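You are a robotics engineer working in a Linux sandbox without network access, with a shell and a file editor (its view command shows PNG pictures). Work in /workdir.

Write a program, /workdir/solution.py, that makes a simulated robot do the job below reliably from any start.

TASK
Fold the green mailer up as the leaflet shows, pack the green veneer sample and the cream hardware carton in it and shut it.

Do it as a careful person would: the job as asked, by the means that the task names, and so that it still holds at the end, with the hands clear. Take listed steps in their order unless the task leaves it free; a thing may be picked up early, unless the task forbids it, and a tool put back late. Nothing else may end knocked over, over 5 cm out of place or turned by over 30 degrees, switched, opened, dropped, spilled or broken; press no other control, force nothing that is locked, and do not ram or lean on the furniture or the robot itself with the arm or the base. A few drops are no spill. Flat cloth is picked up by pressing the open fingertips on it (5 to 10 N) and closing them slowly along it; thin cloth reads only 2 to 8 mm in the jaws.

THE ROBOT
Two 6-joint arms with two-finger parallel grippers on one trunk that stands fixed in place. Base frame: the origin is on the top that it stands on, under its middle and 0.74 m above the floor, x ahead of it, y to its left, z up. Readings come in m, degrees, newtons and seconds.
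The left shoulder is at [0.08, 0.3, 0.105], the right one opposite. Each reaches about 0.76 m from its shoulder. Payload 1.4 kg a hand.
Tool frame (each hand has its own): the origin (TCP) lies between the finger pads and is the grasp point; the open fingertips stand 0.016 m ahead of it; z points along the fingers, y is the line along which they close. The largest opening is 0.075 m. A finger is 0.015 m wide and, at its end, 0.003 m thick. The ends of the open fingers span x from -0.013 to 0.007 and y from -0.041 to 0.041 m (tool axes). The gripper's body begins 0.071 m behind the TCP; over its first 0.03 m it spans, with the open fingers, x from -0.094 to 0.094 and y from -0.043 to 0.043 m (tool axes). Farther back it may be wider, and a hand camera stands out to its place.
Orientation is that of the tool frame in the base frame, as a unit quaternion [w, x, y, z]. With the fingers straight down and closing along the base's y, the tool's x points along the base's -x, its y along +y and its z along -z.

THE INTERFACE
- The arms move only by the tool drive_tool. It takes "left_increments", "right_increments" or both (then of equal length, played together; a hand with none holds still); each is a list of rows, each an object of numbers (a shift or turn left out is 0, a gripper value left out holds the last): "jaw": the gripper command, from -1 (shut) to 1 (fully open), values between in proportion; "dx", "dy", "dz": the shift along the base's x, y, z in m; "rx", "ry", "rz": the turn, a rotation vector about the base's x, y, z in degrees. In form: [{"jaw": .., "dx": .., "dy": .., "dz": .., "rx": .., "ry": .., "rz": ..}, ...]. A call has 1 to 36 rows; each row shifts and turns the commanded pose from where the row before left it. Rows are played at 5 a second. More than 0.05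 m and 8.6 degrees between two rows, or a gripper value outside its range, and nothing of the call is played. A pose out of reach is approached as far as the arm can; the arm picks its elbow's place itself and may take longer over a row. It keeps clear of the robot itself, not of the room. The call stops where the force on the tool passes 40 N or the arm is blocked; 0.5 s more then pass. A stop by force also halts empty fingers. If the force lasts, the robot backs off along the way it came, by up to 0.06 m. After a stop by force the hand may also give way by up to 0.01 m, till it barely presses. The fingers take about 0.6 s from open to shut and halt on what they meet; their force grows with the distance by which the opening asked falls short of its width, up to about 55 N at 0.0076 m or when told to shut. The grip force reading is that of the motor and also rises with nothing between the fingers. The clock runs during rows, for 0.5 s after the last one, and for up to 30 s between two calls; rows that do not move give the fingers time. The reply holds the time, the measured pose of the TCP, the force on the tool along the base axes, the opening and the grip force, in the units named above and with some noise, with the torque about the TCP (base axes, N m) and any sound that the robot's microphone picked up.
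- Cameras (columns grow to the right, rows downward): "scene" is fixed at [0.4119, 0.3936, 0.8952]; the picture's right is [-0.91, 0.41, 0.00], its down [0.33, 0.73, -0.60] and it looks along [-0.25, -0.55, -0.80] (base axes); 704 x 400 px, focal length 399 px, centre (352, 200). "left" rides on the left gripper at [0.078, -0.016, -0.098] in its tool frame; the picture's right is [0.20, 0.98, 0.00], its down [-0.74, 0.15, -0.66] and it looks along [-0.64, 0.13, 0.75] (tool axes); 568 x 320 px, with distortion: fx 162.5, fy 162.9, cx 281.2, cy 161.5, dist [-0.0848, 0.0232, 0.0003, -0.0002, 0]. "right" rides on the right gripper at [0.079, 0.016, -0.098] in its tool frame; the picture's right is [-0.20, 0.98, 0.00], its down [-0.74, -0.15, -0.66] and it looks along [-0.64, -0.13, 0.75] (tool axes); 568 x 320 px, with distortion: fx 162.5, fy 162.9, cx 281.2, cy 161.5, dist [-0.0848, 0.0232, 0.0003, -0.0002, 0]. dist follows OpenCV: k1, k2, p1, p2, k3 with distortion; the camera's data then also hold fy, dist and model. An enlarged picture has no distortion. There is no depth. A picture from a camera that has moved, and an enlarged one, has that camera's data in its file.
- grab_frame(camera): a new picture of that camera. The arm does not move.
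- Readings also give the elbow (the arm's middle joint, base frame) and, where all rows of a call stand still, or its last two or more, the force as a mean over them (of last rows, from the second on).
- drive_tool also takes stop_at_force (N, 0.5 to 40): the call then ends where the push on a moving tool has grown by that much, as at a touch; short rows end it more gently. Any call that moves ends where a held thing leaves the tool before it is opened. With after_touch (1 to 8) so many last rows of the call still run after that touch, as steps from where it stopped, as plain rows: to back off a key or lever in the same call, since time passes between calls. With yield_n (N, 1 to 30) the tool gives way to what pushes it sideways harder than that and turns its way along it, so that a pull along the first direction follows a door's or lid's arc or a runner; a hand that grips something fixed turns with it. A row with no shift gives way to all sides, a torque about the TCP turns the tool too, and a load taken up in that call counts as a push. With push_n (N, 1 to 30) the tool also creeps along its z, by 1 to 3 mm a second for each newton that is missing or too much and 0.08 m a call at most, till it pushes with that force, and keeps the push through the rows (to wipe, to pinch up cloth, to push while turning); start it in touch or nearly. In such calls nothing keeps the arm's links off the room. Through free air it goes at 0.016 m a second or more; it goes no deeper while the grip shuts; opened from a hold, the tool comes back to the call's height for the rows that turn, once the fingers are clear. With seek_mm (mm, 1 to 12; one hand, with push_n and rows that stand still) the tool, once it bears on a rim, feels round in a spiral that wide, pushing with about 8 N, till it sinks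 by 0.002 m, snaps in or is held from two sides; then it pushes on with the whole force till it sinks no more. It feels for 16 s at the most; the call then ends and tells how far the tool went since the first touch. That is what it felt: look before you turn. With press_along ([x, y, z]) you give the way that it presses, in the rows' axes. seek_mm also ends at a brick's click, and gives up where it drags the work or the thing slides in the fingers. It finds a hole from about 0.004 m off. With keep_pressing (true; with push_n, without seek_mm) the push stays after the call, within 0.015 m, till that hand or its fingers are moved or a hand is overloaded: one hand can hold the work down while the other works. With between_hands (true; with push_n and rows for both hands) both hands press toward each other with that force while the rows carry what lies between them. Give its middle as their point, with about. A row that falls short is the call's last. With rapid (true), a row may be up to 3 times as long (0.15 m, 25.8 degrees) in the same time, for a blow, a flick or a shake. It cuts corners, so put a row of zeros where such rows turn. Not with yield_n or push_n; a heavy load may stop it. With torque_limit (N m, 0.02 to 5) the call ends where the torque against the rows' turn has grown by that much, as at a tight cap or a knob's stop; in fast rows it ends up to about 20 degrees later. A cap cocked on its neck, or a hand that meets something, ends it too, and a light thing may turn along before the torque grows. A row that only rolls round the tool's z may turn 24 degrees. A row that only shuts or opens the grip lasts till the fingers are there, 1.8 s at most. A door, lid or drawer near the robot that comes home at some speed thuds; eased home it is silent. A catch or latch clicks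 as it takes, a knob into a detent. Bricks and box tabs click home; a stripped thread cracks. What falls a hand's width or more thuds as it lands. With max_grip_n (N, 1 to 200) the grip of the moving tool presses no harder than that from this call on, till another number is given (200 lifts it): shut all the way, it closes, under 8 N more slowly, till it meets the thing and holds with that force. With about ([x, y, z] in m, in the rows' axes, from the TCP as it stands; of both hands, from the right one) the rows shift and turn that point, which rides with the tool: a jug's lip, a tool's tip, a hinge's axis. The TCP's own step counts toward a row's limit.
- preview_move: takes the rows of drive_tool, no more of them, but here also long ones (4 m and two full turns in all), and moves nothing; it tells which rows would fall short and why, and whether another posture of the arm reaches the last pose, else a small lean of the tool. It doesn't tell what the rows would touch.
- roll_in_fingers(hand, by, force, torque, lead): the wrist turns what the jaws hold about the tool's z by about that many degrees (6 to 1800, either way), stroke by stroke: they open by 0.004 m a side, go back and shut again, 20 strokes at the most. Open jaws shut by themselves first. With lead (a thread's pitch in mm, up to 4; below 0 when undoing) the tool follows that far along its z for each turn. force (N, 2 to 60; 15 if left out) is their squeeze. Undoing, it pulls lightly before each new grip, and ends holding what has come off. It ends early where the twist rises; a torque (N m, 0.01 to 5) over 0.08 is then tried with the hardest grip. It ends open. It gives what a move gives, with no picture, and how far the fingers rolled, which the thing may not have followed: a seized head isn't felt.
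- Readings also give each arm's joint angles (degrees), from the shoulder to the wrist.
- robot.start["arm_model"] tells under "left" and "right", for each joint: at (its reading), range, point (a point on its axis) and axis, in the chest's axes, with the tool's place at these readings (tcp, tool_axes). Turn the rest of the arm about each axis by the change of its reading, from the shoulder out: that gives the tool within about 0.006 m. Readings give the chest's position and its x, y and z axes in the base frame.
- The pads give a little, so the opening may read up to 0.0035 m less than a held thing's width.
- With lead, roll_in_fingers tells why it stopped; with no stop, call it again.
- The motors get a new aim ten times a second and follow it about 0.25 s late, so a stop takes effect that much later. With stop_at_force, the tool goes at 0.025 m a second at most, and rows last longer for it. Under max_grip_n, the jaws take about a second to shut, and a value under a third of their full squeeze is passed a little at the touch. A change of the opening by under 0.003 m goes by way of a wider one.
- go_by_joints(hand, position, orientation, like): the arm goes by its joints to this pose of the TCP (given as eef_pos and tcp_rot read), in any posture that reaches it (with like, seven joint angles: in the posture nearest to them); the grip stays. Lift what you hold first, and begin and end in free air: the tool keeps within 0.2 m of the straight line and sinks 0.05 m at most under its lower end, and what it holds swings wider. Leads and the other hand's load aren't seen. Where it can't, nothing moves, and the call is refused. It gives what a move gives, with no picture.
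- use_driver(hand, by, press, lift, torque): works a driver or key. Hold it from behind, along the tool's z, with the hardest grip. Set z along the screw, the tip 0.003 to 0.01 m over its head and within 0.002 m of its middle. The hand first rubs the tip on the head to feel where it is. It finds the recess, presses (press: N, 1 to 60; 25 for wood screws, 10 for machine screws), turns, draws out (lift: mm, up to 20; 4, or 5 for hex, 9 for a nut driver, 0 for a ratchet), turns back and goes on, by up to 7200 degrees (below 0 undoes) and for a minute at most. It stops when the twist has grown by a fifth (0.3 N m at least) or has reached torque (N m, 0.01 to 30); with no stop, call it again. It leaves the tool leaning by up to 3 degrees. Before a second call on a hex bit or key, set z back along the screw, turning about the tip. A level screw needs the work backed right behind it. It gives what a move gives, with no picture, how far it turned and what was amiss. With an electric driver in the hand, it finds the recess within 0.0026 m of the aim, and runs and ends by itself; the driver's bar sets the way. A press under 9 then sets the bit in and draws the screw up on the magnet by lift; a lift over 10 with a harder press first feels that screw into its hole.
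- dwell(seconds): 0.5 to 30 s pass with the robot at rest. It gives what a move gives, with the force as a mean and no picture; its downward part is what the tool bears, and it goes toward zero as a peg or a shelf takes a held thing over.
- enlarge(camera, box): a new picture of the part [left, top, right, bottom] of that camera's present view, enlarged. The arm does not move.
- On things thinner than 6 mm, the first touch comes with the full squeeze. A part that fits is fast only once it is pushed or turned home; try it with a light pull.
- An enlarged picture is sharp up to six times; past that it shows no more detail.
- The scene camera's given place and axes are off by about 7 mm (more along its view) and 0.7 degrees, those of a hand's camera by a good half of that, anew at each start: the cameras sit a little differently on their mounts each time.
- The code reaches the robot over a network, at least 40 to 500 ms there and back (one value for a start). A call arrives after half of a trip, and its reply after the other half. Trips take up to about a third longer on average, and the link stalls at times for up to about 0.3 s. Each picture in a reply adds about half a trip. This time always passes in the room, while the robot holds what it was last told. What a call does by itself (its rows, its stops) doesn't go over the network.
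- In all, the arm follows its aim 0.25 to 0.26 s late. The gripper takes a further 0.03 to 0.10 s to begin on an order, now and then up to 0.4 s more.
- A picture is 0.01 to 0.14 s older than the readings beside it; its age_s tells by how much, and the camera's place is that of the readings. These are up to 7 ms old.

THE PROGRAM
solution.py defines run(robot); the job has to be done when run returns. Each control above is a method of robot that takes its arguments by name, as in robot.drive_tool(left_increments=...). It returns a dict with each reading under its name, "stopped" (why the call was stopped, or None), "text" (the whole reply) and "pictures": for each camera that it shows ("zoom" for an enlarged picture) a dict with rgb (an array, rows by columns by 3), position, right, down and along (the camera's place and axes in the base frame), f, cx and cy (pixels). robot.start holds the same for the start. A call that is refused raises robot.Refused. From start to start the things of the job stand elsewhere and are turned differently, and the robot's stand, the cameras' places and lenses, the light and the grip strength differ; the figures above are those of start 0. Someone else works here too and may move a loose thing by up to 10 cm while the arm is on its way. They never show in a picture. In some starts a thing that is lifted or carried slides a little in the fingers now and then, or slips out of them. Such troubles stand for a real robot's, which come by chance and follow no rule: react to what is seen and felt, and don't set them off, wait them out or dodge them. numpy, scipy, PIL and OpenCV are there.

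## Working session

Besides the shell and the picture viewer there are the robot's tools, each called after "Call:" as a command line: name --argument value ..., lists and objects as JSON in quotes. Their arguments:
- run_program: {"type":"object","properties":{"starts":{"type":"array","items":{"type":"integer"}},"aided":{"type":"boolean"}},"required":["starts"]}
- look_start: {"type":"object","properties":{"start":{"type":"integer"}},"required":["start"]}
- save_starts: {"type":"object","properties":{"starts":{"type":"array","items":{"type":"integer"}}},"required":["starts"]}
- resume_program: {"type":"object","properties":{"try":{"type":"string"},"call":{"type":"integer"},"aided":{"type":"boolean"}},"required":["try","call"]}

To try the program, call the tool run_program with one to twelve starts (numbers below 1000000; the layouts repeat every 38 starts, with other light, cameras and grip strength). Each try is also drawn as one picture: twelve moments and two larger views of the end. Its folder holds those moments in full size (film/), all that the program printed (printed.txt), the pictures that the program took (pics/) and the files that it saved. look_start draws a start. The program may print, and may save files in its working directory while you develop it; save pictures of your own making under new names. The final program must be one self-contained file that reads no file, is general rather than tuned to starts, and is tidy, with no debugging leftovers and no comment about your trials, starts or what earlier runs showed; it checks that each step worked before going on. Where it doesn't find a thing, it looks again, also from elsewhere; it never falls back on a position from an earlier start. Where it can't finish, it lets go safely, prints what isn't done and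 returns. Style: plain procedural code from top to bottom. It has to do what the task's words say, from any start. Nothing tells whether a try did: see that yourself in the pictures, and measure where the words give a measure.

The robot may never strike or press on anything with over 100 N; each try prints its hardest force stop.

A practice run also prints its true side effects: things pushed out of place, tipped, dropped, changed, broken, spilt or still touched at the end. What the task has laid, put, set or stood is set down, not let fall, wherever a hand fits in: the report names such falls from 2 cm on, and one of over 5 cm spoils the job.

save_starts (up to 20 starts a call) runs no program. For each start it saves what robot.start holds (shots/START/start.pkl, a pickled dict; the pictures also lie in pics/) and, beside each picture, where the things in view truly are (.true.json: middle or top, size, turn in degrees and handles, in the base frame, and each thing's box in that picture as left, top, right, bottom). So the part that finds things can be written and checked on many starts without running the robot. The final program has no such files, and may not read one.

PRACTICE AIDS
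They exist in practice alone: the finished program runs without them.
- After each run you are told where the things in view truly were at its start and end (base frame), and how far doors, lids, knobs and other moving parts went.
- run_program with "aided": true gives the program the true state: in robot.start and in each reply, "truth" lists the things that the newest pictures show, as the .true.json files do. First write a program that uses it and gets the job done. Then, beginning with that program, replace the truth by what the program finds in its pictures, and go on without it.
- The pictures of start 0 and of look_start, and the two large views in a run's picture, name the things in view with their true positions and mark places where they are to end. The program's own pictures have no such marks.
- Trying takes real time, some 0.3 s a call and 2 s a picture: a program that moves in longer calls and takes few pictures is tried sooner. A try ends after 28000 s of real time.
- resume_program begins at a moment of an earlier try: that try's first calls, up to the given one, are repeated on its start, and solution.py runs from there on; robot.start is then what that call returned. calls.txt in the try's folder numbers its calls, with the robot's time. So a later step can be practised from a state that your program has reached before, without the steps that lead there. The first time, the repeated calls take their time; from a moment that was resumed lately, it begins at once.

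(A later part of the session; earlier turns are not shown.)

```bash
cd /workdir && cat src/8_steps* 
```

```text
# ---------------------------------------------------------------- holding and sliding the mailer

def held(wall, **options):
    """The holding hand's waypoint, for the pose at which it has the mailer."""
    return at_pose([front_hold(STATE['hold'], wall, **options)], STATE['held at'])[0]


def hold_wall(wall, **options):
    move(STATE['hold'][0], [held(wall, **options)], rest=1)
    STATE['box']['front'] = wall


def release(kept_upright=False):
    """Let go of the front wall; it springs back unless something keeps it upright."""
    if STATE['hold']:
        wall = 84 if kept_upright else easy_wall() if STATE['folded'] else min(68, STATE['box']['front'])
        hold = STATE['hold']
        STATE.update(hold=None, grips={})
        STATE['box']['front'] = wall if wall > 80 else min(60, wall)
        away, astride, shut = at_pose(hold_path(hold, wall)[:3], STATE['held at'])
        move(hold[0], [shut, astride, astride, away])


def take_hold(hold):
    if hold != STATE['hold']:
        if STATE['hold']:
            release()
            rest(OTHER[hold[0]])
            look('front', hand=hold[0])
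        rest(OTHER[hold[0]])
        visit(hold[0], on_box(hold_path(hold, easy_wall())), rest=1, max_grip_n=200)
        if not 0.001 < opening(hold[0]) < 0.005:
            raise Trouble('the front wall is not in the jaws')
        STATE.update({'hold': hold, 'held at': box_pose(), 'grips': {hold[0]: 0.0008}})
        STATE['box']['front'] = easy_wall()


def bring(goal, last_hold=None):
    """Slide the mailer to the goal by its front wall, changing the hold where an arm runs out of room."""
    for _ in range(9):
        if (abs(wrapped(goal - box_pose())) < [0.008, 0.008, 3]).all():
            return
        stroke = next_stroke(goal, last_hold)
        if not stroke:
            drag_toward(goal)
            continue
        (hold, count, poses), wall = stroke, easy_wall()
        take_hold(hold)
        rest(OTHER[hold[0]])
        offset = STATE['held at'] - box_pose()
        move(hold[0], [held(wall)] + [at_pose([front_hold(hold, wall)], pose + offset)[0] for pose in poses[1:count]], rest=1)
        STATE.update({'held at': poses[count - 1] + offset, 'box': dict(lying_at(poses[count - 1], STATE['box']), front=wall)})
        look()
    raise Trouble('the mailer does not come to where it is needed')


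def arrange(jobs, helps, **angles):
    """Lay the mailer where one of the jobs can be done, and give that job and the hold for it."""
    job, hold, goal = best_place(jobs, helps, **angles)[:3]
    bring(goal, hold)
    return (*job, hold)


def side_of(name):
    return 1 if name[-1] == '+' else -1


def expect(side, **angles):
    """Note the angles that the panels on that side should now have."""
    STATE['box'].update({name.replace('_', ' ') + ('+' if side > 0 else '-'): angle for name, angle in angles.items()})


def jobs_for(ways, sides=(1, -1)):
    """The ways for the + side as jobs on the given sides, each for the hand that faces that side while the lid is away."""
    return [(hand, -SIDE[hand], mirrored(ways, -SIDE[hand])) for hand in SIDE if -SIDE[hand] in sides]


def clear_of_mailer(hand, way):
    balls = tool_balls(hand, way['p'], way['R'], way['width'])
    return (card_distance(panel_frames(STATE['box']), balls[:, :3], NAMES[1:]) - balls[:, 3]).min() > -0.006


def drag(spots, start, goal):
    """Press a finger on one of the spots of a thing and slide that from the start to the goal."""
    release()
    poses = np.linspace(start, goal, 6)
    for spot, lean in product(spots, (20, 36)):
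        options = [(hand, step(spot, leaning(*angles), 0, force=-5 * Z, pace=0.02))
                   for angles in lattice(*[(0, lean, -lean)] * 2, range(0, 360, 30)) for hand in SIDE]
        rooms = [room_at(hand, [press, backed_off(press, 0.04)], poses, 15 * press['R'][2, 2] ** 4).min()
                 * clear_of_mailer(hand, at_pose([press], start)[0]) for hand, press in options]
        if max(rooms) > 1:
            break
    else:
        raise Trouble('no hand can slide it')
    hand, press = options[np.argmax(rooms)]
    first, last = at_pose([press], start) + at_pose([press], goal)
    pull = press['force'] + 4.5 * unit(last['p'] - first['p'])
    rest(OTHER[hand])
    STATE['worker'] = hand
    visit(hand, [backed_off(first, 0.04), backed_off(first, 0.008), dict(first, pace=0.004), dict(first, force=pull), dict(last, force=pull),
                 last, backed_off(last, 0), backed_off(last, 0.04)])


def drag_toward(goal):
    """Slide the mailer a part of the way to the goal with a finger on its bottom."""
    shift = (goal - box_pose()) * [1, 1, 0]
    if np.linalg.norm(shift) < 0.02:
        raise Trouble('there is no way to turn the mailer')
    nearer = box_pose() + shift * min(1, 0.08 / np.linalg.norm(shift))
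    drag([[0, -0.01, CARD + sum(ITEMS[name][2] for name in STATE['packed'])]], box_pose(), nearer)
    STATE['box'] = lying_at(nearer, STATE['box'])
    look(hand=STATE['worker'])


# ---------------------------------------------------------------- the folds

def raise_front_wall(name):
    wall = STATE['box'][name]
    path = pinch_path(wall, 0.03) if wall < 35 else overfold_path(wall, 0.03)
    options = [(hand, mirrored(path, side)) for hand in SIDE for side in (1, -1)]
    shifts = lattice(*[np.arange(-12, 13) * 0.02 if wall < 5 else [0]] * 2, [0])
    poses = box_pose() + shifts
    clear = np.minimum(np.where(shifts.any(1), mailer_room(poses), 10), hold_room(poses).max(1) - 3)
    rooms = np.array([room_at(hand, ways, poses, np.minimum(clear, 10)) for hand, ways in options])
    k, i = np.unravel_index(np.where(rooms > 0, rooms - 4 * shifts.any(1) - 10 * np.linalg.norm(shifts, axis=1), -99).argmax(), rooms.shape)
    hand, ways = options[k]
    if rooms[k, i] <= 0:
        raise Trouble('no hand reaches the front wall')
    if shifts[i].any():
        drag([[0, 0.045, CARD]], box_pose(), poses[i])
        return STATE['box'].update(zip(POSE, poses[i]))
    if hand != STATE['worker']:
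        STATE['worker'] = hand
        rest(OTHER[hand])
        look(hand=hand)
    ways = on_box(ways)
    if wall < 35:
        visit(hand, ways, max_grip_n=22)
    else:
        visit(hand, ways[:5], max_grip_n=22)
        move(hand, ways[5:], max_grip_n=200)
    STATE['box'][name] = wall + 20 if wall < 35 else 65


def raise_back_wall(name):
    """One hand lifts the blank so that the other can take a wing; then it presses the bottom down while the other folds."""
    top, (hand, side, ways), hold, goal = back_wall_place()
    bring(goal, hold)
    take_hold(hold)
    beside, astride, shut, low = on_box(ways[:4])
    travel(hand, beside)
    for lift in (0.12, 0.145, 0.095, 0.17):
        move(hold[0], [held(52, lift=lift)], rest=3)
        move(hand, [astride, shut], rest=2, max_grip_n=200)
        if opening(hand) > 0.001:
            break
        move(hand, [astride, beside])
    else:
        return hold_wall(68)
    move_hands({hand: [low], hold[0]: [held(68)]})
    STATE['box'].update({'front': 68, name: 18})
    expect(side, wing=22)
    release()
    press = on_box(press_path(hold, top > 100))
    visit(hold[0], press)
    move(hand, on_box(ways[4:]))
    move(hold[0], press[2::-1])
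    STATE['box'][name] = 0.8 * top - 41
    STATE['worker'] = hand


def overfold_back_wall(name):
    hand, _, ways, hold = arrange(jobs_for(back_push_path(STATE['box'][name])), lambda hold, side: press_path(hold, True), back=114)
    release()
    press = on_box(press_path(hold, True))
    travel(hand, on_box(ways)[0])
    visit(hold[0], press)
    move(hand, on_box(ways[1:]))
    move(hold[0], press[2::-1])
    STATE['box'][name] = 52


def back_wall_place():
    """How far the back wall can be folded by its wing, and the job, the hold and the mailer's pose for that."""
    for top in (116, 97, 90, 84):
        with suppress(Trouble):
            return top, *best_place(jobs_for(wing_catch() + back_path(top)),
                                    lambda hold, side: [front_hold(hold, 52, 0.13)] + press_path(hold, top > 100))[:3]
    raise Trouble('there is no place where the back wall can be raised')


def fold_ear(name):
    hand, _, ways, hold = arrange(jobs_for(ear_path(name.split()[0]), [side_of(name)]), lambda hold, side: [front_hold(hold, 90, press=12)])
    take_hold(hold)
    hold_wall(90, press=12)
    visit(hand, on_box(ways))
    STATE['box'][name] = 60


def raise_flap(name):
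    """One hand lifts the blank so that the other gets under the side flap."""
    hand, _, ways, hold = arrange(jobs_for(flap_path(), [side_of(name)]),
                                  lambda hold, side: [front_hold(hold, 70, 0.075), front_hold(hold, 54, press=8)])
    take_hold(hold)
    ways = on_box(ways)
    visit(hand, ways[:2])
    hold_wall(70, lift=0.075)
    move(hand, ways[2:3])
    move_hands({hand: ways[3:4] * 3, hold[0]: [held(60, lift=0.025), held(54), held(54, press=8)]})
    move(hand, ways[4:])
    STATE['box'].update(front=55, back=STATE['box']['back'] - 4)
    expect(side_of(name), outer=58, front_ear=80, back_ear=72)


def roll_first_wall(name):
    """While the rolling hand keeps the front wall upright, the other changes over to a back ear and rights the back wall."""
    def ear_ways(side, top=89, end=86):
        wall, ear = STATE['box']['back'], 70
        astride, loose = ear_hold(wall, ear, 0.03), ear_hold(end, 85, 0.016)
        return mirrored([backed_off(astride, 0.06), astride] + [ear_hold(wall, ear)] * 3 + [
            ear_hold(wall + 3, 85, press=8), ear_hold(top, 85, press=10), loose, loose, backed_off(loose, 0.06)], -side)
    path = roll_path(True)
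    hand, side, _, hold = arrange(jobs_for(path + latch_path() + seat_path(), [side_of(name)]),
                                  lambda hold, side: hold_path(hold, 86)[:3:2] + ear_ways(side))
    ways = mirrored(path, side)
    if STATE['box']['back'] < 48:
        release()
        rest(hand)
        look(hand=hold[0])
        visit(hold[0], on_box(ear_ways(side, 74, 60)), max_grip_n=200)
        look('front', 'back', hand=hold[0])
    take_hold(hold)
    hold_wall(68, press=8)
    visit(hand, on_box(ways[:6]), max_grip_n=200)
    hold_wall(84.5, press=10)
    move(hand, on_box(ways[6:8]))
    if lag(hand) > 0.015:
        raise Trouble('the side flap does not bend')
    release(kept_upright=True)
    expect(side, outer=90, top=35, inner=15, front_ear=90, back_ear=95)
    expect(-side, outer=54, front_ear=82)
    look(hand=hold[0])
    ear = on_box(ear_ways(side))
    visit(hold[0], ear[:5], rest=1, max_grip_n=200)
    if opening(hold[0]) < 0.001:
        raise Trouble('the back ear is not in the jaws')
    move(hold[0], ear[5:7], rest=1)
    if lag(hold[0]) > 0.014:
        raise Trouble('the back wall does not come upright')
    STATE['box']['back'] = 88
    expect(-side, back_ear=82)
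    lock_wall(name, hand, on_box(ways[8:]))
    move(hold[0], ear[7:])
    STATE['box'].update(front=83, back=83)
    expect(-side, outer=43, back_ear=82)


def roll_second_wall(name):
    path = roll_path(False)
    hand, side, _, hold = arrange(jobs_for(path + latch_path() + seat_path(), [side_of(name)]), lambda hold, side: [front_hold(hold, 88, press=10)])
    take_hold(hold)
    hold_wall(82, press=10)
    ways = on_box(mirrored(path, side))
    visit(hand, ways[:5], max_grip_n=200)
    hold_wall(88, press=10)
    lock_wall(name, hand, ways[5:])


def seat_wall(name):
    hand, side, ways, hold = arrange(jobs_for(seat_path(), [side_of(name)]), lambda hold, side: [front_hold(hold, 88, press=10)])
    take_hold(hold)
    hold_wall(88, press=10)
    visit(hand, on_box(ways), max_grip_n=200)
    expect(side, top=91, inner=89)


def lock_wall(name, hand, ways):
    """Roll the inner wall down along the ways and rub it home, harder each time, till its tabs click into their slots."""
    side, STATE['clicks'] = side_of(name), 0
    move(hand, ways, max_grip_n=200)
    if not 0.006 < opening(hand) < 0.014:
        raise Trouble('the side wall has not rolled over')
    *rub, loose, away = on_box(mirrored(latch_path(), side))
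    for force in (13, 17, 21, 17):
        if not STATE['clicks']:
            move(hand, rub, max_grip_n=force)
    move(hand, [loose, away])
    expect(side, outer=90, top=82, inner=98, front_ear=90, back_ear=90)
    if not STATE['clicks']:
        visit(hand, on_box(mirrored(seat_path(), side)), max_grip_n=200)
    if not STATE['clicks']:
        raise Trouble('the tabs have not clicked home')
    STATE['folded'].append(name)


def fold_wing(name):
    hand, _, ways, hold = arrange(jobs_for(wing_path(), [side_of(name)]), lambda hold, side: [front_hold(hold, 88, press=10)])
    take_hold(hold)
    hold_wall(88, press=10)
    visit(hand, on_box(ways[:-2]), max_grip_n=200)
    nipped = 0.004 < opening(hand) < 0.01
    move(hand, on_box(ways[-2:]))
    STATE['box'][name] = 91 if nipped else 60
    STATE['folded'] += [name] * nipped


def lay_lid(name):
    """Lay the lid over, at a place where it can be shut too."""
    if STATE['box'][name] < 15:
        paths = lid_path(0) + crease_path() + tuck_path(52, 66) + shut_path()
        STATE['worker'] = arrange(jobs_for(paths), lambda hold, side: mirrored(backing_path(), -side), lid=88)[0]
        release()
        look(hand=STATE['worker'])
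    hand = STATE['worker']
    rest(OTHER[hand])
    visit(hand, on_box(mirrored(lid_path(STATE['box'][name]), -SIDE[hand])))
    STATE['box'][name] = 48


def shut_lid(name):
    """One hand creases the tuck flap and tucks it in, while the other backs the mailer."""
    hand, lid, tuck = STATE['worker'], STATE['box'][name], STATE['box']['tuck']
    other, side = OTHER[hand], -SIDE[hand]
    if tuck < 45:
        start = [on_tuck(angle, 0, 44, 1.2 * (angle > lid + 10)) for angle in np.linspace(lid - 14, 86, 5)]
        path = crease_path() + tuck_path(52, 66) + shut_path()
    else:
        path = tuck_path(lid, tuck) + shut_path()
        start = path[:1]
    path = [way for way in path for _ in range(3)]
    backing = on_box(mirrored(backing_path() + [backer(way['force'][1]) for way in path], -side))
    rest(other)
    visit(hand, on_box(mirrored(start + start[-1:], side)))
    visit(other, backing[:2])
    move_hands({hand: on_box(mirrored(path, side)), other: backing[2:]})
    move(other, backing[:1])
    STATE['box'].update(lid=90, tuck=90)
```

```bash
cd /workdir && cat src/5_folds* src/9_run*
```

```text
# ---------------------------------------------------------------- the hands' paths, in the mailer's axes

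def tipped(angle):
    """The axes of a tool whose jaws close along v, its fingers tipped by the angle toward the front wall's edge."""
    return tool_axes(-Y * sin(angle) - Z * cos(angle), X)


def pinch_path(wall, u):
    """One finger presses beside the front wall's hinge, the other nips its edge, and the hand tips over and back."""
    reach = 0.0608 * cos(wall)
    outer, wide = -np.sign(tipped(0)[1, 1]), min(OPEN, reach + 0.014)
    beside = np.array([u, -0.0615 - reach, 0])
    heel = beside + wide * Y + CARD * Z
    ways = [step(beside + 0.06 * Z, tipped(-6), wide, outer),
            step(beside + 0.008 * Z, tipped(-6), wide, outer, pace=0.02),
            step(beside, tipped(-6), wide, outer, -4 * Z, pace=0.004),
            step((beside + heel) / 2, tipped(-3.5), wide, 0, -15 * Z)]
    for share in (0.25, 0.5, 0.75, 1, 1):
        width = wide - share * 0.005
        way = step(heel - Y * width / 2 * (1 - 0.6 * share) - 0.001 * Z, tipped(share - 3.5), width, -0.6 * share * outer, -17 * Z)
        ways.append(dict(way, width=wide - 0.016 * share))
    for angle, press in [(a, 17) for a in np.r_[0, np.linspace(4, 55, 8)]] + [(55, 6), (12, 5)]:
        way = step(heel + 0.003 * sin(angle) * Z, tipped(angle), wide - 0.005 - 0.003 * sin(angle), -outer, -press * Z, 0.016)
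        ways.append(dict(way, width=wide - 0.022))
    return ways + [step(heel + 0.004 * Z, tipped(5), OPEN, -outer), step(heel + 0.07 * Z, tipped(0), OPEN, -outer)]


def overfold_path(wall, u):
    """The closing jaws stand the half raised front wall up, and the hand bends it on past upright."""
    hinge, inner, wide = np.array([u, -0.0565, CARD / 2]), np.sign(tipped(0)[1, 1]), min(OPEN, 0.0608 * cos(wall) + 0.018)
    heel = hinge + [0, 0.004, CARD / 2]
    ways = [step(heel + height * Z, tipped(0), wide, inner) for height in (0.07, 0.008)]
    ways += [step(heel, tipped(0), width, inner, -12 * Z, 0.005) for width in [wide] + [0.003] * 4]
    ways += [step(hinge - 0.009 * tipped(angle)[:, 2], tipped(angle), 0, 0, -4 * Z, 0.02) for angle in (0, 46, 46)]
    ways += [step(hinge + 0.011 * Z, tipped(-6), width, pace=0.02) for width in (0, 0.04, 0.04, 0.04)]
    return ways + [backed_off(ways[-1], 0.07)]


def grip(u, v, heading, side, width=0):
    """The fingertips either side of the flat card at (u, v), pointing along the heading, the camera to one side."""
    along = rot(Z, heading)[:, 0]
    return step([u, v, CARD / 2], tool_axes(along, side * np.cross(Z, along)), width, pace=0.02)


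def on_panel(way, name, **angles):
    return placed([way], *panel_frames(dict(FLAT, **angles))[name])[0]


def front_hold(hold, wall, lift=0, width=0, press=0):
    """The grip on the front wall. A hold is the hand, the side that it comes from and its fingers' heading."""
    _, side, heading = hold
    u = 0.04 if heading < 130 else 0.025
    way = backed_off(on_panel(grip(u, -0.08, heading, -1, width), 'front', front=wall), lift, Z)
    return mirrored([dict(way, force=-press * Z, at=(PANELS['front']['hinge'] + u * X - way['p']) @ way['R'])], side)[0]


def hold_path(hold, wall):
    astride = front_hold(hold, wall, width=0.04)
    return [backed_off(astride, 0.075), astride] + [front_hold(hold, wall)] * 3


def press_path(hold, far_forward):
    """Shut fingers come down on the bottom, from over the front wall; far forward, they leave room for the back wall to lean in."""
    u, v, heading, lean, force = (0.06, -0.023, 110, 60, 16) if far_forward else (0.03, 0.005, hold[2] - 10, 68, 12)
    R = on_panel(grip(0, 0, heading, 1 if far_forward and hold[2] != 125 else -1), 'front', front=lean)['R']
    press = mirrored([step([u, v, CARD + 0.002], R, 0, 0, -force * Z, 0.01)], hold[1])[0]
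    return [dict(backed_off(press, 0.09, Z), pace=0.03), dict(backed_off(press, 0.018, Z), pace=0.02), backed_off(press, 0.002, Z), press, press]


def wing_catch():
    """The open jaws come in from the side and take the + wing of the lifted blank, then sink with it."""
    catch = backed_off(on_panel(grip(0.105, 0.16, 197, 1, OPEN), 'wing+', **{'wing+': 28}), 0.038, Z)
    return [backed_off(catch, 0.065, X), catch, dict(catch, width=0),
            on_panel(grip(0.105, 0.17, 197, 1), 'wing+', back=18, **{'wing+': 25})]


def back_path(top):
    """With the + wing loose between the jaws, the hand raises the back wall to the top angle and lets it come back half way."""
    R = grip(0, 0, 197, 1)['R']
    stages = (20, 25, 0), (45, 20, 1.5), (0.76 * top, 14, 2.5), (top, 8, 3.5), (top, 8, 3.5), (0.75 * top, 8, 0), (0.48 * top, 8, 0)
    ways = [on_panel(step([0.1, 0.173, 0], R, 0.03, -np.sign(R[2, 1]), push * Z, 0.02), 'wing+', back=wall, **{'wing+': wing})
            for wall, wing, push in stages]
    return ways + [backed_off(ways[-1], 0.055)]


def back_push_path(wall):
    """Shut fingers go under the tuck flap's + edge and push the half raised back wall past upright."""
    ways = [step([0.055, 0.0565 + 0.18 * cos(a), 0.18 * sin(a)], rot(X, 20) @ leaning(45, 0, 180), 0, 0,
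                 (a > wall) * np.array([0, -sin(a), cos(a)]), 0.02) for a in np.r_[np.linspace(max(wall - 20, 6), 121, 6), 121, 95, 70, 46]]
    return [backed_off(ways[0], 0.06, X)] + ways + [backed_off(ways[-1], 0.06, X)]


def sweep(tips, first, last, force):
    """Shut fingers go behind a + flap and push it round through the tips (u, v, z, flap's angle), leaning as they go."""
    tips, first, last = np.array(tips, float), np.array(first), np.array(last)
    ways = [step(tip[:3] / 1000, leaning(*first + (last - first) * tip[3] / tips[-1, 3]), 0, 0,
                 force * (tip[3] > 0) * np.array([-sin(tip[3]), -np.sign(tips[0, 1]) * cos(tip[3]), 0]), 0.02) for tip in tips]
    return [backed_off(ways[0], 0.04)] + ways + [ways[-1], backed_off(ways[4], 0), backed_off(ways[3], 0.012, X), backed_off(ways[3], 0.06)]


def ear_path(wall):
    if wall == 'front':
        return sweep([(128, -79, 38, 0), (131, -65, 38, 0), (131, -47, 38, 30), (121, -30, 38, 60), (103, -21, 38, 90),
                      (87, -20, 38, 120)], (17, 9, 7), (38, -17, -3), 2.3)
    return sweep([(128, 98, 16, 0), (131, 82, 16, 0), (132, 58, 24, 30), (124, 40, 30, 60), (103, 31, 35, 90),
                  (82, 32, 36, 120)], (41, 6, -112), (56, -22, -129), 2.3)


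def wing_path():
    """A stroke at the + wing's edge breaks its crease; a second one brings it round, and the jaws nip it flat on the lid."""
    def tip(u, v, z, push=(0, 0, 0), width=0):
        return step(np.array([u, v, z]) / 1000, leaning(50, 22 * (z <= 120), 0), width / 1000, 1, push, 0.02)
    first = [tip(150, 84, 120), tip(128, 78, 110), tip(128, 54, 110)] + [tip(119, 20, 110, (-1.5, -3, 0))] * 2
    second = [tip(155, 35, 120), tip(140, 84, 120), tip(117, 80, 116), tip(114, 35, 116, (-1.3, -2.7, 0)), tip(101, 22, 124, (-2.7, -1.3, 0))]
    nip = [tip(102, 24, 128, -2 * X, 54), tip(80, 26, 130, -3 * X, 52), tip(63, 33, 132, -2 * X, 42)] + [tip(65, 56, 132)] * 3
    return first + second + nip + [tip(65, 40, 132, width=34), tip(130, 40, 132, width=34)]


def ear_hold(wall, ear, width=0, press=0):
    """The grip on the back wall's + ear."""
    way = on_panel(grip(0.124, 0.09, -147, 1, width), 'back ear+', **{'back': wall, 'back ear+': ear})
    return dict(way, force=-press * Z, at=(PANELS['back']['hinge'] + 0.09 * X - way['p']) @ way['R'])


def under_flap(tip, lean, push=(0, 0, 0)):
    return step(np.array(tip) / 1000, leaning(lean, 0, -175), 0, 0, push, 0.02)


def span(first, second, lean, push=(0, 0, 0), pace=0.015):
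    """The fingertips at two points (in mm), the first one pushing, with the hand leant away from its camera."""
    first, second = np.array([first, second]) / 1000
    y = unit(first - second)
    return step(first, rot(y, lean) @ tool_axes(y * y[2] - Z, np.cross(Z, y)), np.linalg.norm(first - second), 1, push, pace)


def flap_path():
    """The fingers go under the + side flap of the lifted blank and push it well past upright."""
    stages = [((245, -32, 70), 35), ((242, -32, 20), 35), ((202, -32, 20), 37), ((190, -25, 42), 45), ((163, -15, 68), 48, (-0.7, 0, 0.7)),
              ((134, -8, 82), 45, (-1.2, 0, 0.5)), ((107, -8, 68), 45, (-2, 0, 0)), ((84, -8, 58), 45, (-3.3, 0, -0.8))]
    stages += [((70, -8, 49), 45, (-4.2, 0, -2.3))] * 6 + [((107, -8, 60), 45), ((150, -8, 55), 45), ((205, -8, 90), 45)]
    return [under_flap(*numbers) for numbers in stages]


def roll_path(first):
    """One finger rolls the + inner wall over the ears, then the jaws slide down the double wall and squeeze it.

    On the first side, the other finger rights the front wall while the top crease is pressed, and then swings round the corner.
    """
    under = np.array([(224, -15, 40), (200, -15, 37), (188, -15, 54), (165, -15, 68), (134, -11, 82)])
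    pushes = [(0, 0, 0), (0, 0, 0), (0, 0, 0.5), (-0.7, 0, 0.7), (-1.2, 0, 0.5)]
    if first:
        ways = [under_flap(tip, 45, push) for tip, push in zip(under, pushes)] + [span(*numbers) for numbers in (
            ((107, -6, 94), (112, -72, 60), 38, (-2, 0, 0)), ((86, -6, 92), (90, -65, 55), 35, (-3, 0, -1)),
            ((81, -6, 84), (86, -62, 52), 33, (-2, 0, -4)),
            ((72, -6, 72), (82, -61, 44), 28, (-1.5, 0, -4.5)), ((71, -6, 59), (84, -61, 37), 22, (-1.5, 0, -4.5)),
            ((72, -2, 60), (84, -60, 39), 32, (-1, 0, -11)), ((72, -2, 60), (82, -46, 43), 32, (-1, 1, -13), 0.004),
            ((72, -2, 58), (82, -45, 41), 32, (-1, 1, -15), 0.001),
            ((71, -6, 57), (84, -61, 36), 22, (-1.5, 0, -6)),
            ((71, -12, 58), (100, -68, 36), 16, (-1.5, 0, -4.5)), ((71, -20, 58), (120, -52, 32), -5, (-1.5, 0, -4.5)))]
    else:
        ways = [span(tip, tip + (1, 0, -1), -15, push) for tip, push in zip(under, pushes)] + [span(*numbers) for numbers in (
            ((107, -14, 94), (140, -14, 66), -20, (-2, 0, 0)), ((86, -14, 92), (122, -14, 65), -20, (-3, 0, -1)),
            ((81, -14, 84), (118, -14, 58), -20, (-2, 0, -4)),
            ((72, -14, 72), (109, -14, 49), -20, (-1.5, 0, -4.5)))]
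    return ways + [span(*numbers) for numbers in (
        ((71, -24, 57), (103, -24, 37), -20, (-1, 0, -4.5)), ((69, -24, 45), (101, -24, 32), -20, (0, 0, -4)),
        ((71, -18, 28), (102, -18, 22), -18, (0, 0, -3)), ((72, -12, 14), (102, -12, 11), -15, (0, 0, -3)),
        ((72, -12, 14), (101, -12, 11), -15))] + [
        step([0.095, -0.012, 0.011], leaning(2, -15, -90), 0, pace=0.012)] * 3


def latch_path():
    """The jaws slide up the + double wall, grip its top lightly and rub the inner wall down into its slots."""
    stages = [(-12, 11, 12, 3), (-12, 52, 12, 0)] + [(-12, 52, 0, 0)] * 6 + [(-12, 47, 0, 24)] * 4 + [(-12, 47, 30, 3), (-25, 92, 30, 0)]
    return [step(np.array([95, v, z]) / 1000, leaning(0, -15, -90), width / 1000, 0, press * (0.08 * X - Z), 0.012) for v, z, width, press in stages]


def seat_path():
    """The jaws right the front wall and slide down it, till a finger's side presses the + double wall home."""
    def astride(wall, height, width, press=0):
        way = on_panel(grip(0.038, -0.055 - height, 145, -1, width), 'front', front=wall)
        return dict(way, force=-press * Z, at=([0.08, -0.05, 0.06] - way['p']) @ way['R'])
    return [backed_off(astride(86, 0.048, 0.03), 0.06), astride(86, 0.048, 0.03)] + [astride(86, 0.046, 0.004)] * 2 + [
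        astride(95, 0.046, 0.004), astride(95, 0.044, 0.004, 5)] + [astride(95, 0.037, 0.004, 22)] * 3 + [
        astride(88, 0.042, 0.03), astride(88, 0.05, 0.03), backed_off(astride(88, 0.055, 0.03), 0.04)]


def in_front(v, z, lean, push_v=0, push_z=0, out=35):
    """Shut fingers on the mailer's middle line (mm), leant out to the + side and by lean toward the lid."""
    axes = rot(X, -lean) @ leaning(out + max(0, z - 120) / 5, 0, 0)
    return step(np.array([5, v, z]) / 1000, axes, 0, 0, (0, push_v, push_z), 0.015)


def lid_path(lid):
    """The fingers go behind the straight tuck flap and stroke the lid down, which keeps the mailer from tipping."""
    down = [(a, r, 1) for a, r in ((0, 154), (15, 143), (30, 133), (45, 126), (60, 122), (75, 120), (90, 120), (90, 120)) if a > lid - 15]
    stages = [(down[0][0] - 14, 177, 0), (down[0][0] - 13, 160, 0)] + down + [(70, 122, 0), (50, 128, 0), (28, 145, 0)]
    return [dict(in_front(58 - r * sin(a) + 5 * cos(a), 62.5 + r * cos(a) + 5 * sin(a), -max(a, 0) / 6,
                          push * (sin(a) - cos(a)), -push * (sin(a) + cos(a))), alone=True) for a, r, push in stages]


def backer(push=0):
    return step([0, 0.062, 0.042], leaning(35, 20, 0), 0, 0, -push * Y, 0.015)


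def backing_path():
    return [backed_off(backer(), 0.06, unit(Y + 3 * Z)), backer()]


def on_tuck(lid, tuck, lever, push, along=0):
    """The fingertips on the tuck flap, that far from its hinge (mm), pushing square to it and along it."""
    a, b = lid + 90, lid + tuck + 90
    v = 56.5 + 109.5 * cos(a) + lever * cos(b) + 4.5 * sin(b)
    z = 62.5 + 109.5 * sin(a) + lever * sin(b) - 4.5 * cos(b)
    return in_front(v, z, -10 - tuck / 7, -push * sin(b) - along * cos(b), push * cos(b) - along * sin(b), 18)


def crease_path():
    """The fingers bend the tuck flap over the front wall, slip round its edge and push that up and in."""
    return [on_tuck(88, 0, 44, 2, 1), on_tuck(88, 20, 44, 4.5, 1.5), on_tuck(88, 45, 45, 4.7)] + [
        in_front(v, z, -6, push, 0, 18) for v, z, push in (
            (-92, 10, 3.3), (-84, 12, 4.7), (-74, 32, 4.7), (-68, 62, 4.2), (-60, 76, 4), (-48, 78, 4), (-40, 78, 4),
            (-75, 78, 0), (-105, 85, 0))]


def tuck_path(lid, tuck):
    """The fingers push the creased tuck flap in over the front wall and take it down."""
    return [backed_off(on_tuck(lid, tuck, 38, 0), 0.025, unit(Z - Y))] + [on_tuck(*numbers) for numbers in (
        (lid, tuck, 38, 0), (lid + 4, 80, 38, 1.5), (56, 95, 38, 2.5), (55, 106, 38, 3.3), (56, 114, 38, 4), (61, 114, 38, 4), (68, 110, 38, 3.5, -1))]


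def shut_path():
    return [in_front(*numbers, out=18) for numbers in ((-72, 72, -25), (-70, 125, -20), (-34, 125, -15), (-38, 95, -15, 0, -4),
                                                       (-42, 64, -15, 0, -8), (-42, 66, -15), (-42, 120, -15))]


# ---------------------------------------------------------------- the job

def free_hands():
    """Let go of everything and draw both hands back; the hand that holds the mailer first lays it down."""
    stand_still()
    holder = STATE['hold'] and opening(STATE['hold'][0]) > 0.0008 and STATE['hold'][0]
    for hand in sorted(SIDE, key=lambda hand: hand == holder):
        try:
            if hand == holder:
                STATE['way'][hand]['width'] = 0
                release()
            elif arm_room(hand, joints(hand), opening(hand), STATE['box']) < 0.02:
                let_go(hand)
        except Trouble:
            let_go(hand)
    STATE['hold'] = None
    for hand in SIDE:
        settle(hand)


def attempt(action, name, *more):
    """Do a step; where it goes wrong, free the hands. Tells whether it ran through."""
    try:
        action(name, *more)
        return True
    except (Trouble, STATE['robot'].Refused) as trouble:
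        print('%s (%s): %s.' % (action.__name__.replace('_', ' ').capitalize(), name, trouble))
        free_hands()
        return False


def fold(action, name, least=None, tries=4):
    """Repeat the action till the named panel is seen to stand at the least angle or more, or else till it is felt to be folded."""
    unsure = (name, 'tuck') if name == 'lid' else (name,)
    while STATE['box'][name] < least if least else name not in STATE['folded']:
        if not tries:
            raise Trouble('the %s panel is not folded' % name)
        tries -= 1
        if attempt(action, name):
            look(*unsure, hand=STATE['worker'])
        else:
            look(*unsure, 'front', 'back')


def pack(name):
    """Put the item in till it is seen to lie in the mailer."""
    for _ in range(5):
        attempt(put_in, name)
        look(hand=STATE['worker'])
        top = CARD + sum(ITEMS[item][2] for item in STATE['packed'] + [name])
        if name not in STATE['items'] and any(lies_in_mailer(name, STATE['worker'], top) for _ in range(2)):
            return STATE['packed'].append(name)
    raise Trouble('the %s is not packed' % name)


def do_job():
    find_mailer()
    for name in ITEMS:
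        locate(name)
    items, STATE['items'] = STATE['items'], {}
    track, STATE['items'] = np.linspace(box_pose(), back_wall_place()[3], 9), items
    for name in ITEMS:
        any(attempt(put_aside, name, track) for _ in range(4))
    fold(raise_front_wall, 'front', 56, 14)
    hold, goal = back_wall_place()[2:]
    bring(goal, hold)
    release()
    look('front')
    STATE['places'].append(box_pose())
    for hand in SIDE:
        rest(OTHER[hand])
        calibrate(hand, 4)
    fold(raise_back_wall, 'back', 20)
    fold(overfold_back_wall, 'back', 51)
    first, second = '+-' if STATE['worker'] == 'right' else '-+'
    for name in ('front ear' + first, 'back ear' + first, 'front ear' + second, 'back ear' + second):
        fold(fold_ear, name, 45)
    for tag in (second, first):
        fold(raise_flap, 'outer' + tag, 40)
    fold(roll_first_wall, 'outer' + first)
    fold(roll_second_wall, 'outer' + second)
    for tag in (second, first):
        attempt(seat_wall, 'outer' + tag)
        look(hand=STATE['worker'])
    for name in ITEMS:
        pack(name)
    for tag in (first, second):
        fold(fold_wing, 'wing' + tag)
    fold(lay_lid, 'lid', 38)
    fold(shut_lid, 'lid', 80)
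    for hand in SIDE:
        rest(hand)


def run(robot):
    STATE.update(robot=robot, reading=robot.start, error=dict.fromkeys(SIDE, ERROR_GUESS), command={}, way={}, mount={}, rest={},
                 items={}, sightings=[], folded=[], packed=[], clicks=0, hold=None, worker=None, chance=np.random.default_rng(0))
    STATE['last seen'] = {}
    try:
        stand_still()
        do_job()
        print('The mailer is folded, packed and shut.')
    except (Trouble, robot.Refused) as trouble:
        undone = ['folded up'] * (len(STATE['folded']) < 2) + ['packed'] * (len(STATE['packed']) < 2) + ['shut']
        print('Stopped because %s: the mailer is not %s.' % (trouble, ' or '.join(undone)))
        with suppress(Trouble, robot.Refused):
            free_hands()
            for hand in SIDE:
                rest(hand)
```

```bash
cd /workdir && ./lt 78 1 215-286; echo; ./lt 78 9 200-257
```

```text
.215 ra700 r[3 1 -4]F[1 -1 -1]w0 F=54 o+=20 t+=9 i+=8; .216 ra701 r[-1 -1 1]F[-2 0 0]w0 B=43 o+=57 t+=1 i+=1 fe+=80 be+=71; l#219 r 0.94 M27,-3,-90 e-1,0,0; >#219 raise_flap outer-; plan l13(27,-4,-114) 1 100; .221 br541 l[-1 0 0]F[0 0 1]w2 F=67; l#224 r 0.88 M26,-5,-116 e-1,0,0; .225 re511 l[-1 -1 -2]F[1 -1 0]w40 F=62; l#229 r 0.87 M26,-5,-116 e-1,-1,0; .231 ta521 r[1 -1 1]F[-1 -1 1]w2 F=68; .233 ra697 l[-1 -2 1]F[-1 0 1]w0; .234 ra698 r[3 -3 -3]F[1 -1 -1]w2 tilt36 F=34; .235 ra699 l[-5 0 -3]F[-2 2 -2]w0 tilt36; .236 ra700 l[-5 0 -3]F[0 -1 -1]w0 F=54 o-=21 t-=9 i-=8; .237 ra701 l[1 -1 1]F[1 -1 0]w0 o-=58 t-=1 i-=1 fe-=81 be-=70; l#240 l 0.90 M26,-5,-117 e-1,-2,0; >#240 roll_first_wall outer-; plan l10(27,-1,-114) 1 125; .242 br541 r[4 2 1]F[1 1 0]w2 F=67; l#245 l 0.92 M27,-2,-115 e0,-2,0; .246 re511 r[1 0 -2]F[-1 0 0]w40 F=62; l#250 r 0.89 M27,-2,-115 e-1,-1,0; .252 ro721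 r[1 -2 -2]F[0 0 -1]w16 B=52 o+=45; l#255 r 0.78 M27,-2,-116 e-1,-2,-1 ~B47; .257 ta521 r[0 -1 2]F[0 0 0]w2 F=68 o-=52; .258 ro724 r[2 -1 0]F[1 0 9]w2; .260 ro725 l[3 -2 1]F[-1 1 0]w74 o-=90 fe-=89 be-=89; .261 ro726 r[3 0 -1]F[0 -1 12]w2 F=85; .262 ro727 l[2 -6 0]F[-3 0 4]w64 t-=28 i-=20 fe-=104 be-=95; .263 re511 r[0 -1 -2]F[0 -1 0]w40 F=82; l#266 r 0.76 M27,-2,-117 e0,0,0 ~fe-86 ~be-109; .268 ro735 r[1 -2 1]F[1 1 2]w2 F=79 o-=93; .269 ro738 r[4 -3 0]F[-1 3 14]w2 o+=10 be+=83 o-=90 t-=37 fe-=92 be-=90; .271 lo771 l[-2 -10 -1]F[1 -1 -1]w9 F=82 o+=14 t-=70 i-=110; .272 lo777 l[-5 -15 -15]F[2 1 18]w9 t-=65 i-=115; .273 lo777 l[-6 -18 -17]F[2 0 16]w9; .274 lo777 l[-7 -20 -16]F[1 0 18]w9 o+=11 t-=62 i-=118; .275 lo777 l[-7 -17 -16]F[1 2 18]w9; .276 lo778 l[1 -1 -2]F[1 2 0]w30 o-=88 t-=48 i-=70 w-=1; ! 278 stopped in row 7 (left hand): the held thing left the tool; ! 281 stopped in row 5 (left hand): the held thing left the tool; .284 lo781 l[3 -2 -1]F[0 -1 0]w30 F=62 B=91 o+=8 be+=80 o-=59 t-=38 fe-=81; TROUBLE#284 the tabs have not clicked home roll_first_wall>lock_wall; state

l#201 r 0.85 M31,-8,-102 e1,0,1; >#201 raise_flap outer-; plan l13(32,-6,-102) 1 125; .203 br541 l[3 1 2]F[0 0 0]w2 F=67; l#206 r 0.84 M31,-6,-102 e-1,1,0; .207 re511 l[-1 1 -2]F[1 0 0]w40 F=60; l#211 r 0.89 M32,-6,-102 e-1,2,0; .213 ta521 r[-1 0 2]F[0 0 -1]w2 F=67; .215 ra697 l[-1 1 2]F[0 0 0]w0; .216 ra698 r[5 -1 -6]F[0 0 0]w2 tilt35 F=36; .217 ra699 l[-6 3 -4]F[-2 1 -1]w0 tilt33 o-=3; .218 ra700 l[-5 4 -6]F[-2 0 0]w0 F=54 o-=16 t-=12 i-=12; .219 ra701 l[2 -1 0]F[1 -2 0]w0 o-=57 t-=1 i-=1 fe-=77 be-=67; l#222 l 0.82 M31,-6,-103 e0,1,0; >#222 roll_first_wall outer-; plan l10(31,-7,-104) 1 125; .223 re511 r[-1 1 -3]F[0 1 0]w40; l#227 r 0.84 M32,-6,-103 e0,1,0; .229 ro721 r[0 -1 -3]F[1 1 0]w16 B=48 o+=44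; l#232 r 0.80 M31,-7,-96 e1,2,0; .234 ta521 r[-1 2 2]F[0 0 0]w2 F=66 o-=50; .235 ro724 r[2 -2 -3]F[0 -2 9]w2; .237 ro725 l[5 -1 5]F[-1 1 1]w74 F=68 o-=88 fe-=89 be-=88; .238 ro726 r[3 -2 -2]F[1 -2 8]w2 F=85; .239 ro727 l[2 -5 2]F[-2 -1 3]w64 o-=91 t-=21 i-=20 fe-=94 be-=93; .240 re511 r[0 2 -1]F[-1 0 -1]w40; l#243 r 0.73 M31,-7,-97 e-1,-1,1 F=82; .245 ro735 r[0 2 1]F[1 1 0]w2; .246 ro738 r[2 -4 -2]F[0 1 11]w2 be+=86 t-=24 fe-=90 be-=90; .248 lo771 l[0 -6 2]F[2 -1 1]w9 t-=70 i-=110; .249 lo777 l[-6 -9 -18]F[3 1 19]w9; .250 lo777 l[-8 -9 -12]F[2 1 20]w9 o+=39; .251 lo777 l[-8 -10 -13]F[2 0 22]w9; .252 lo777 l[-9 -12 -22]F[2 1 16]w9; .253 lo778 l[1 -1 -4]F[-1 0 0]w30 o+=36 o-=58 t-=45 i-=61 fe-=77 be-=87 w-=9; .255 lo781 l[1 -1 -3]F[0 0 -1]w30 F=60 B=90 o-=49 t-=41 i-=66; TROUBLE#255 the tabs have not clicked home roll_first_wall>lock_wall; state
```

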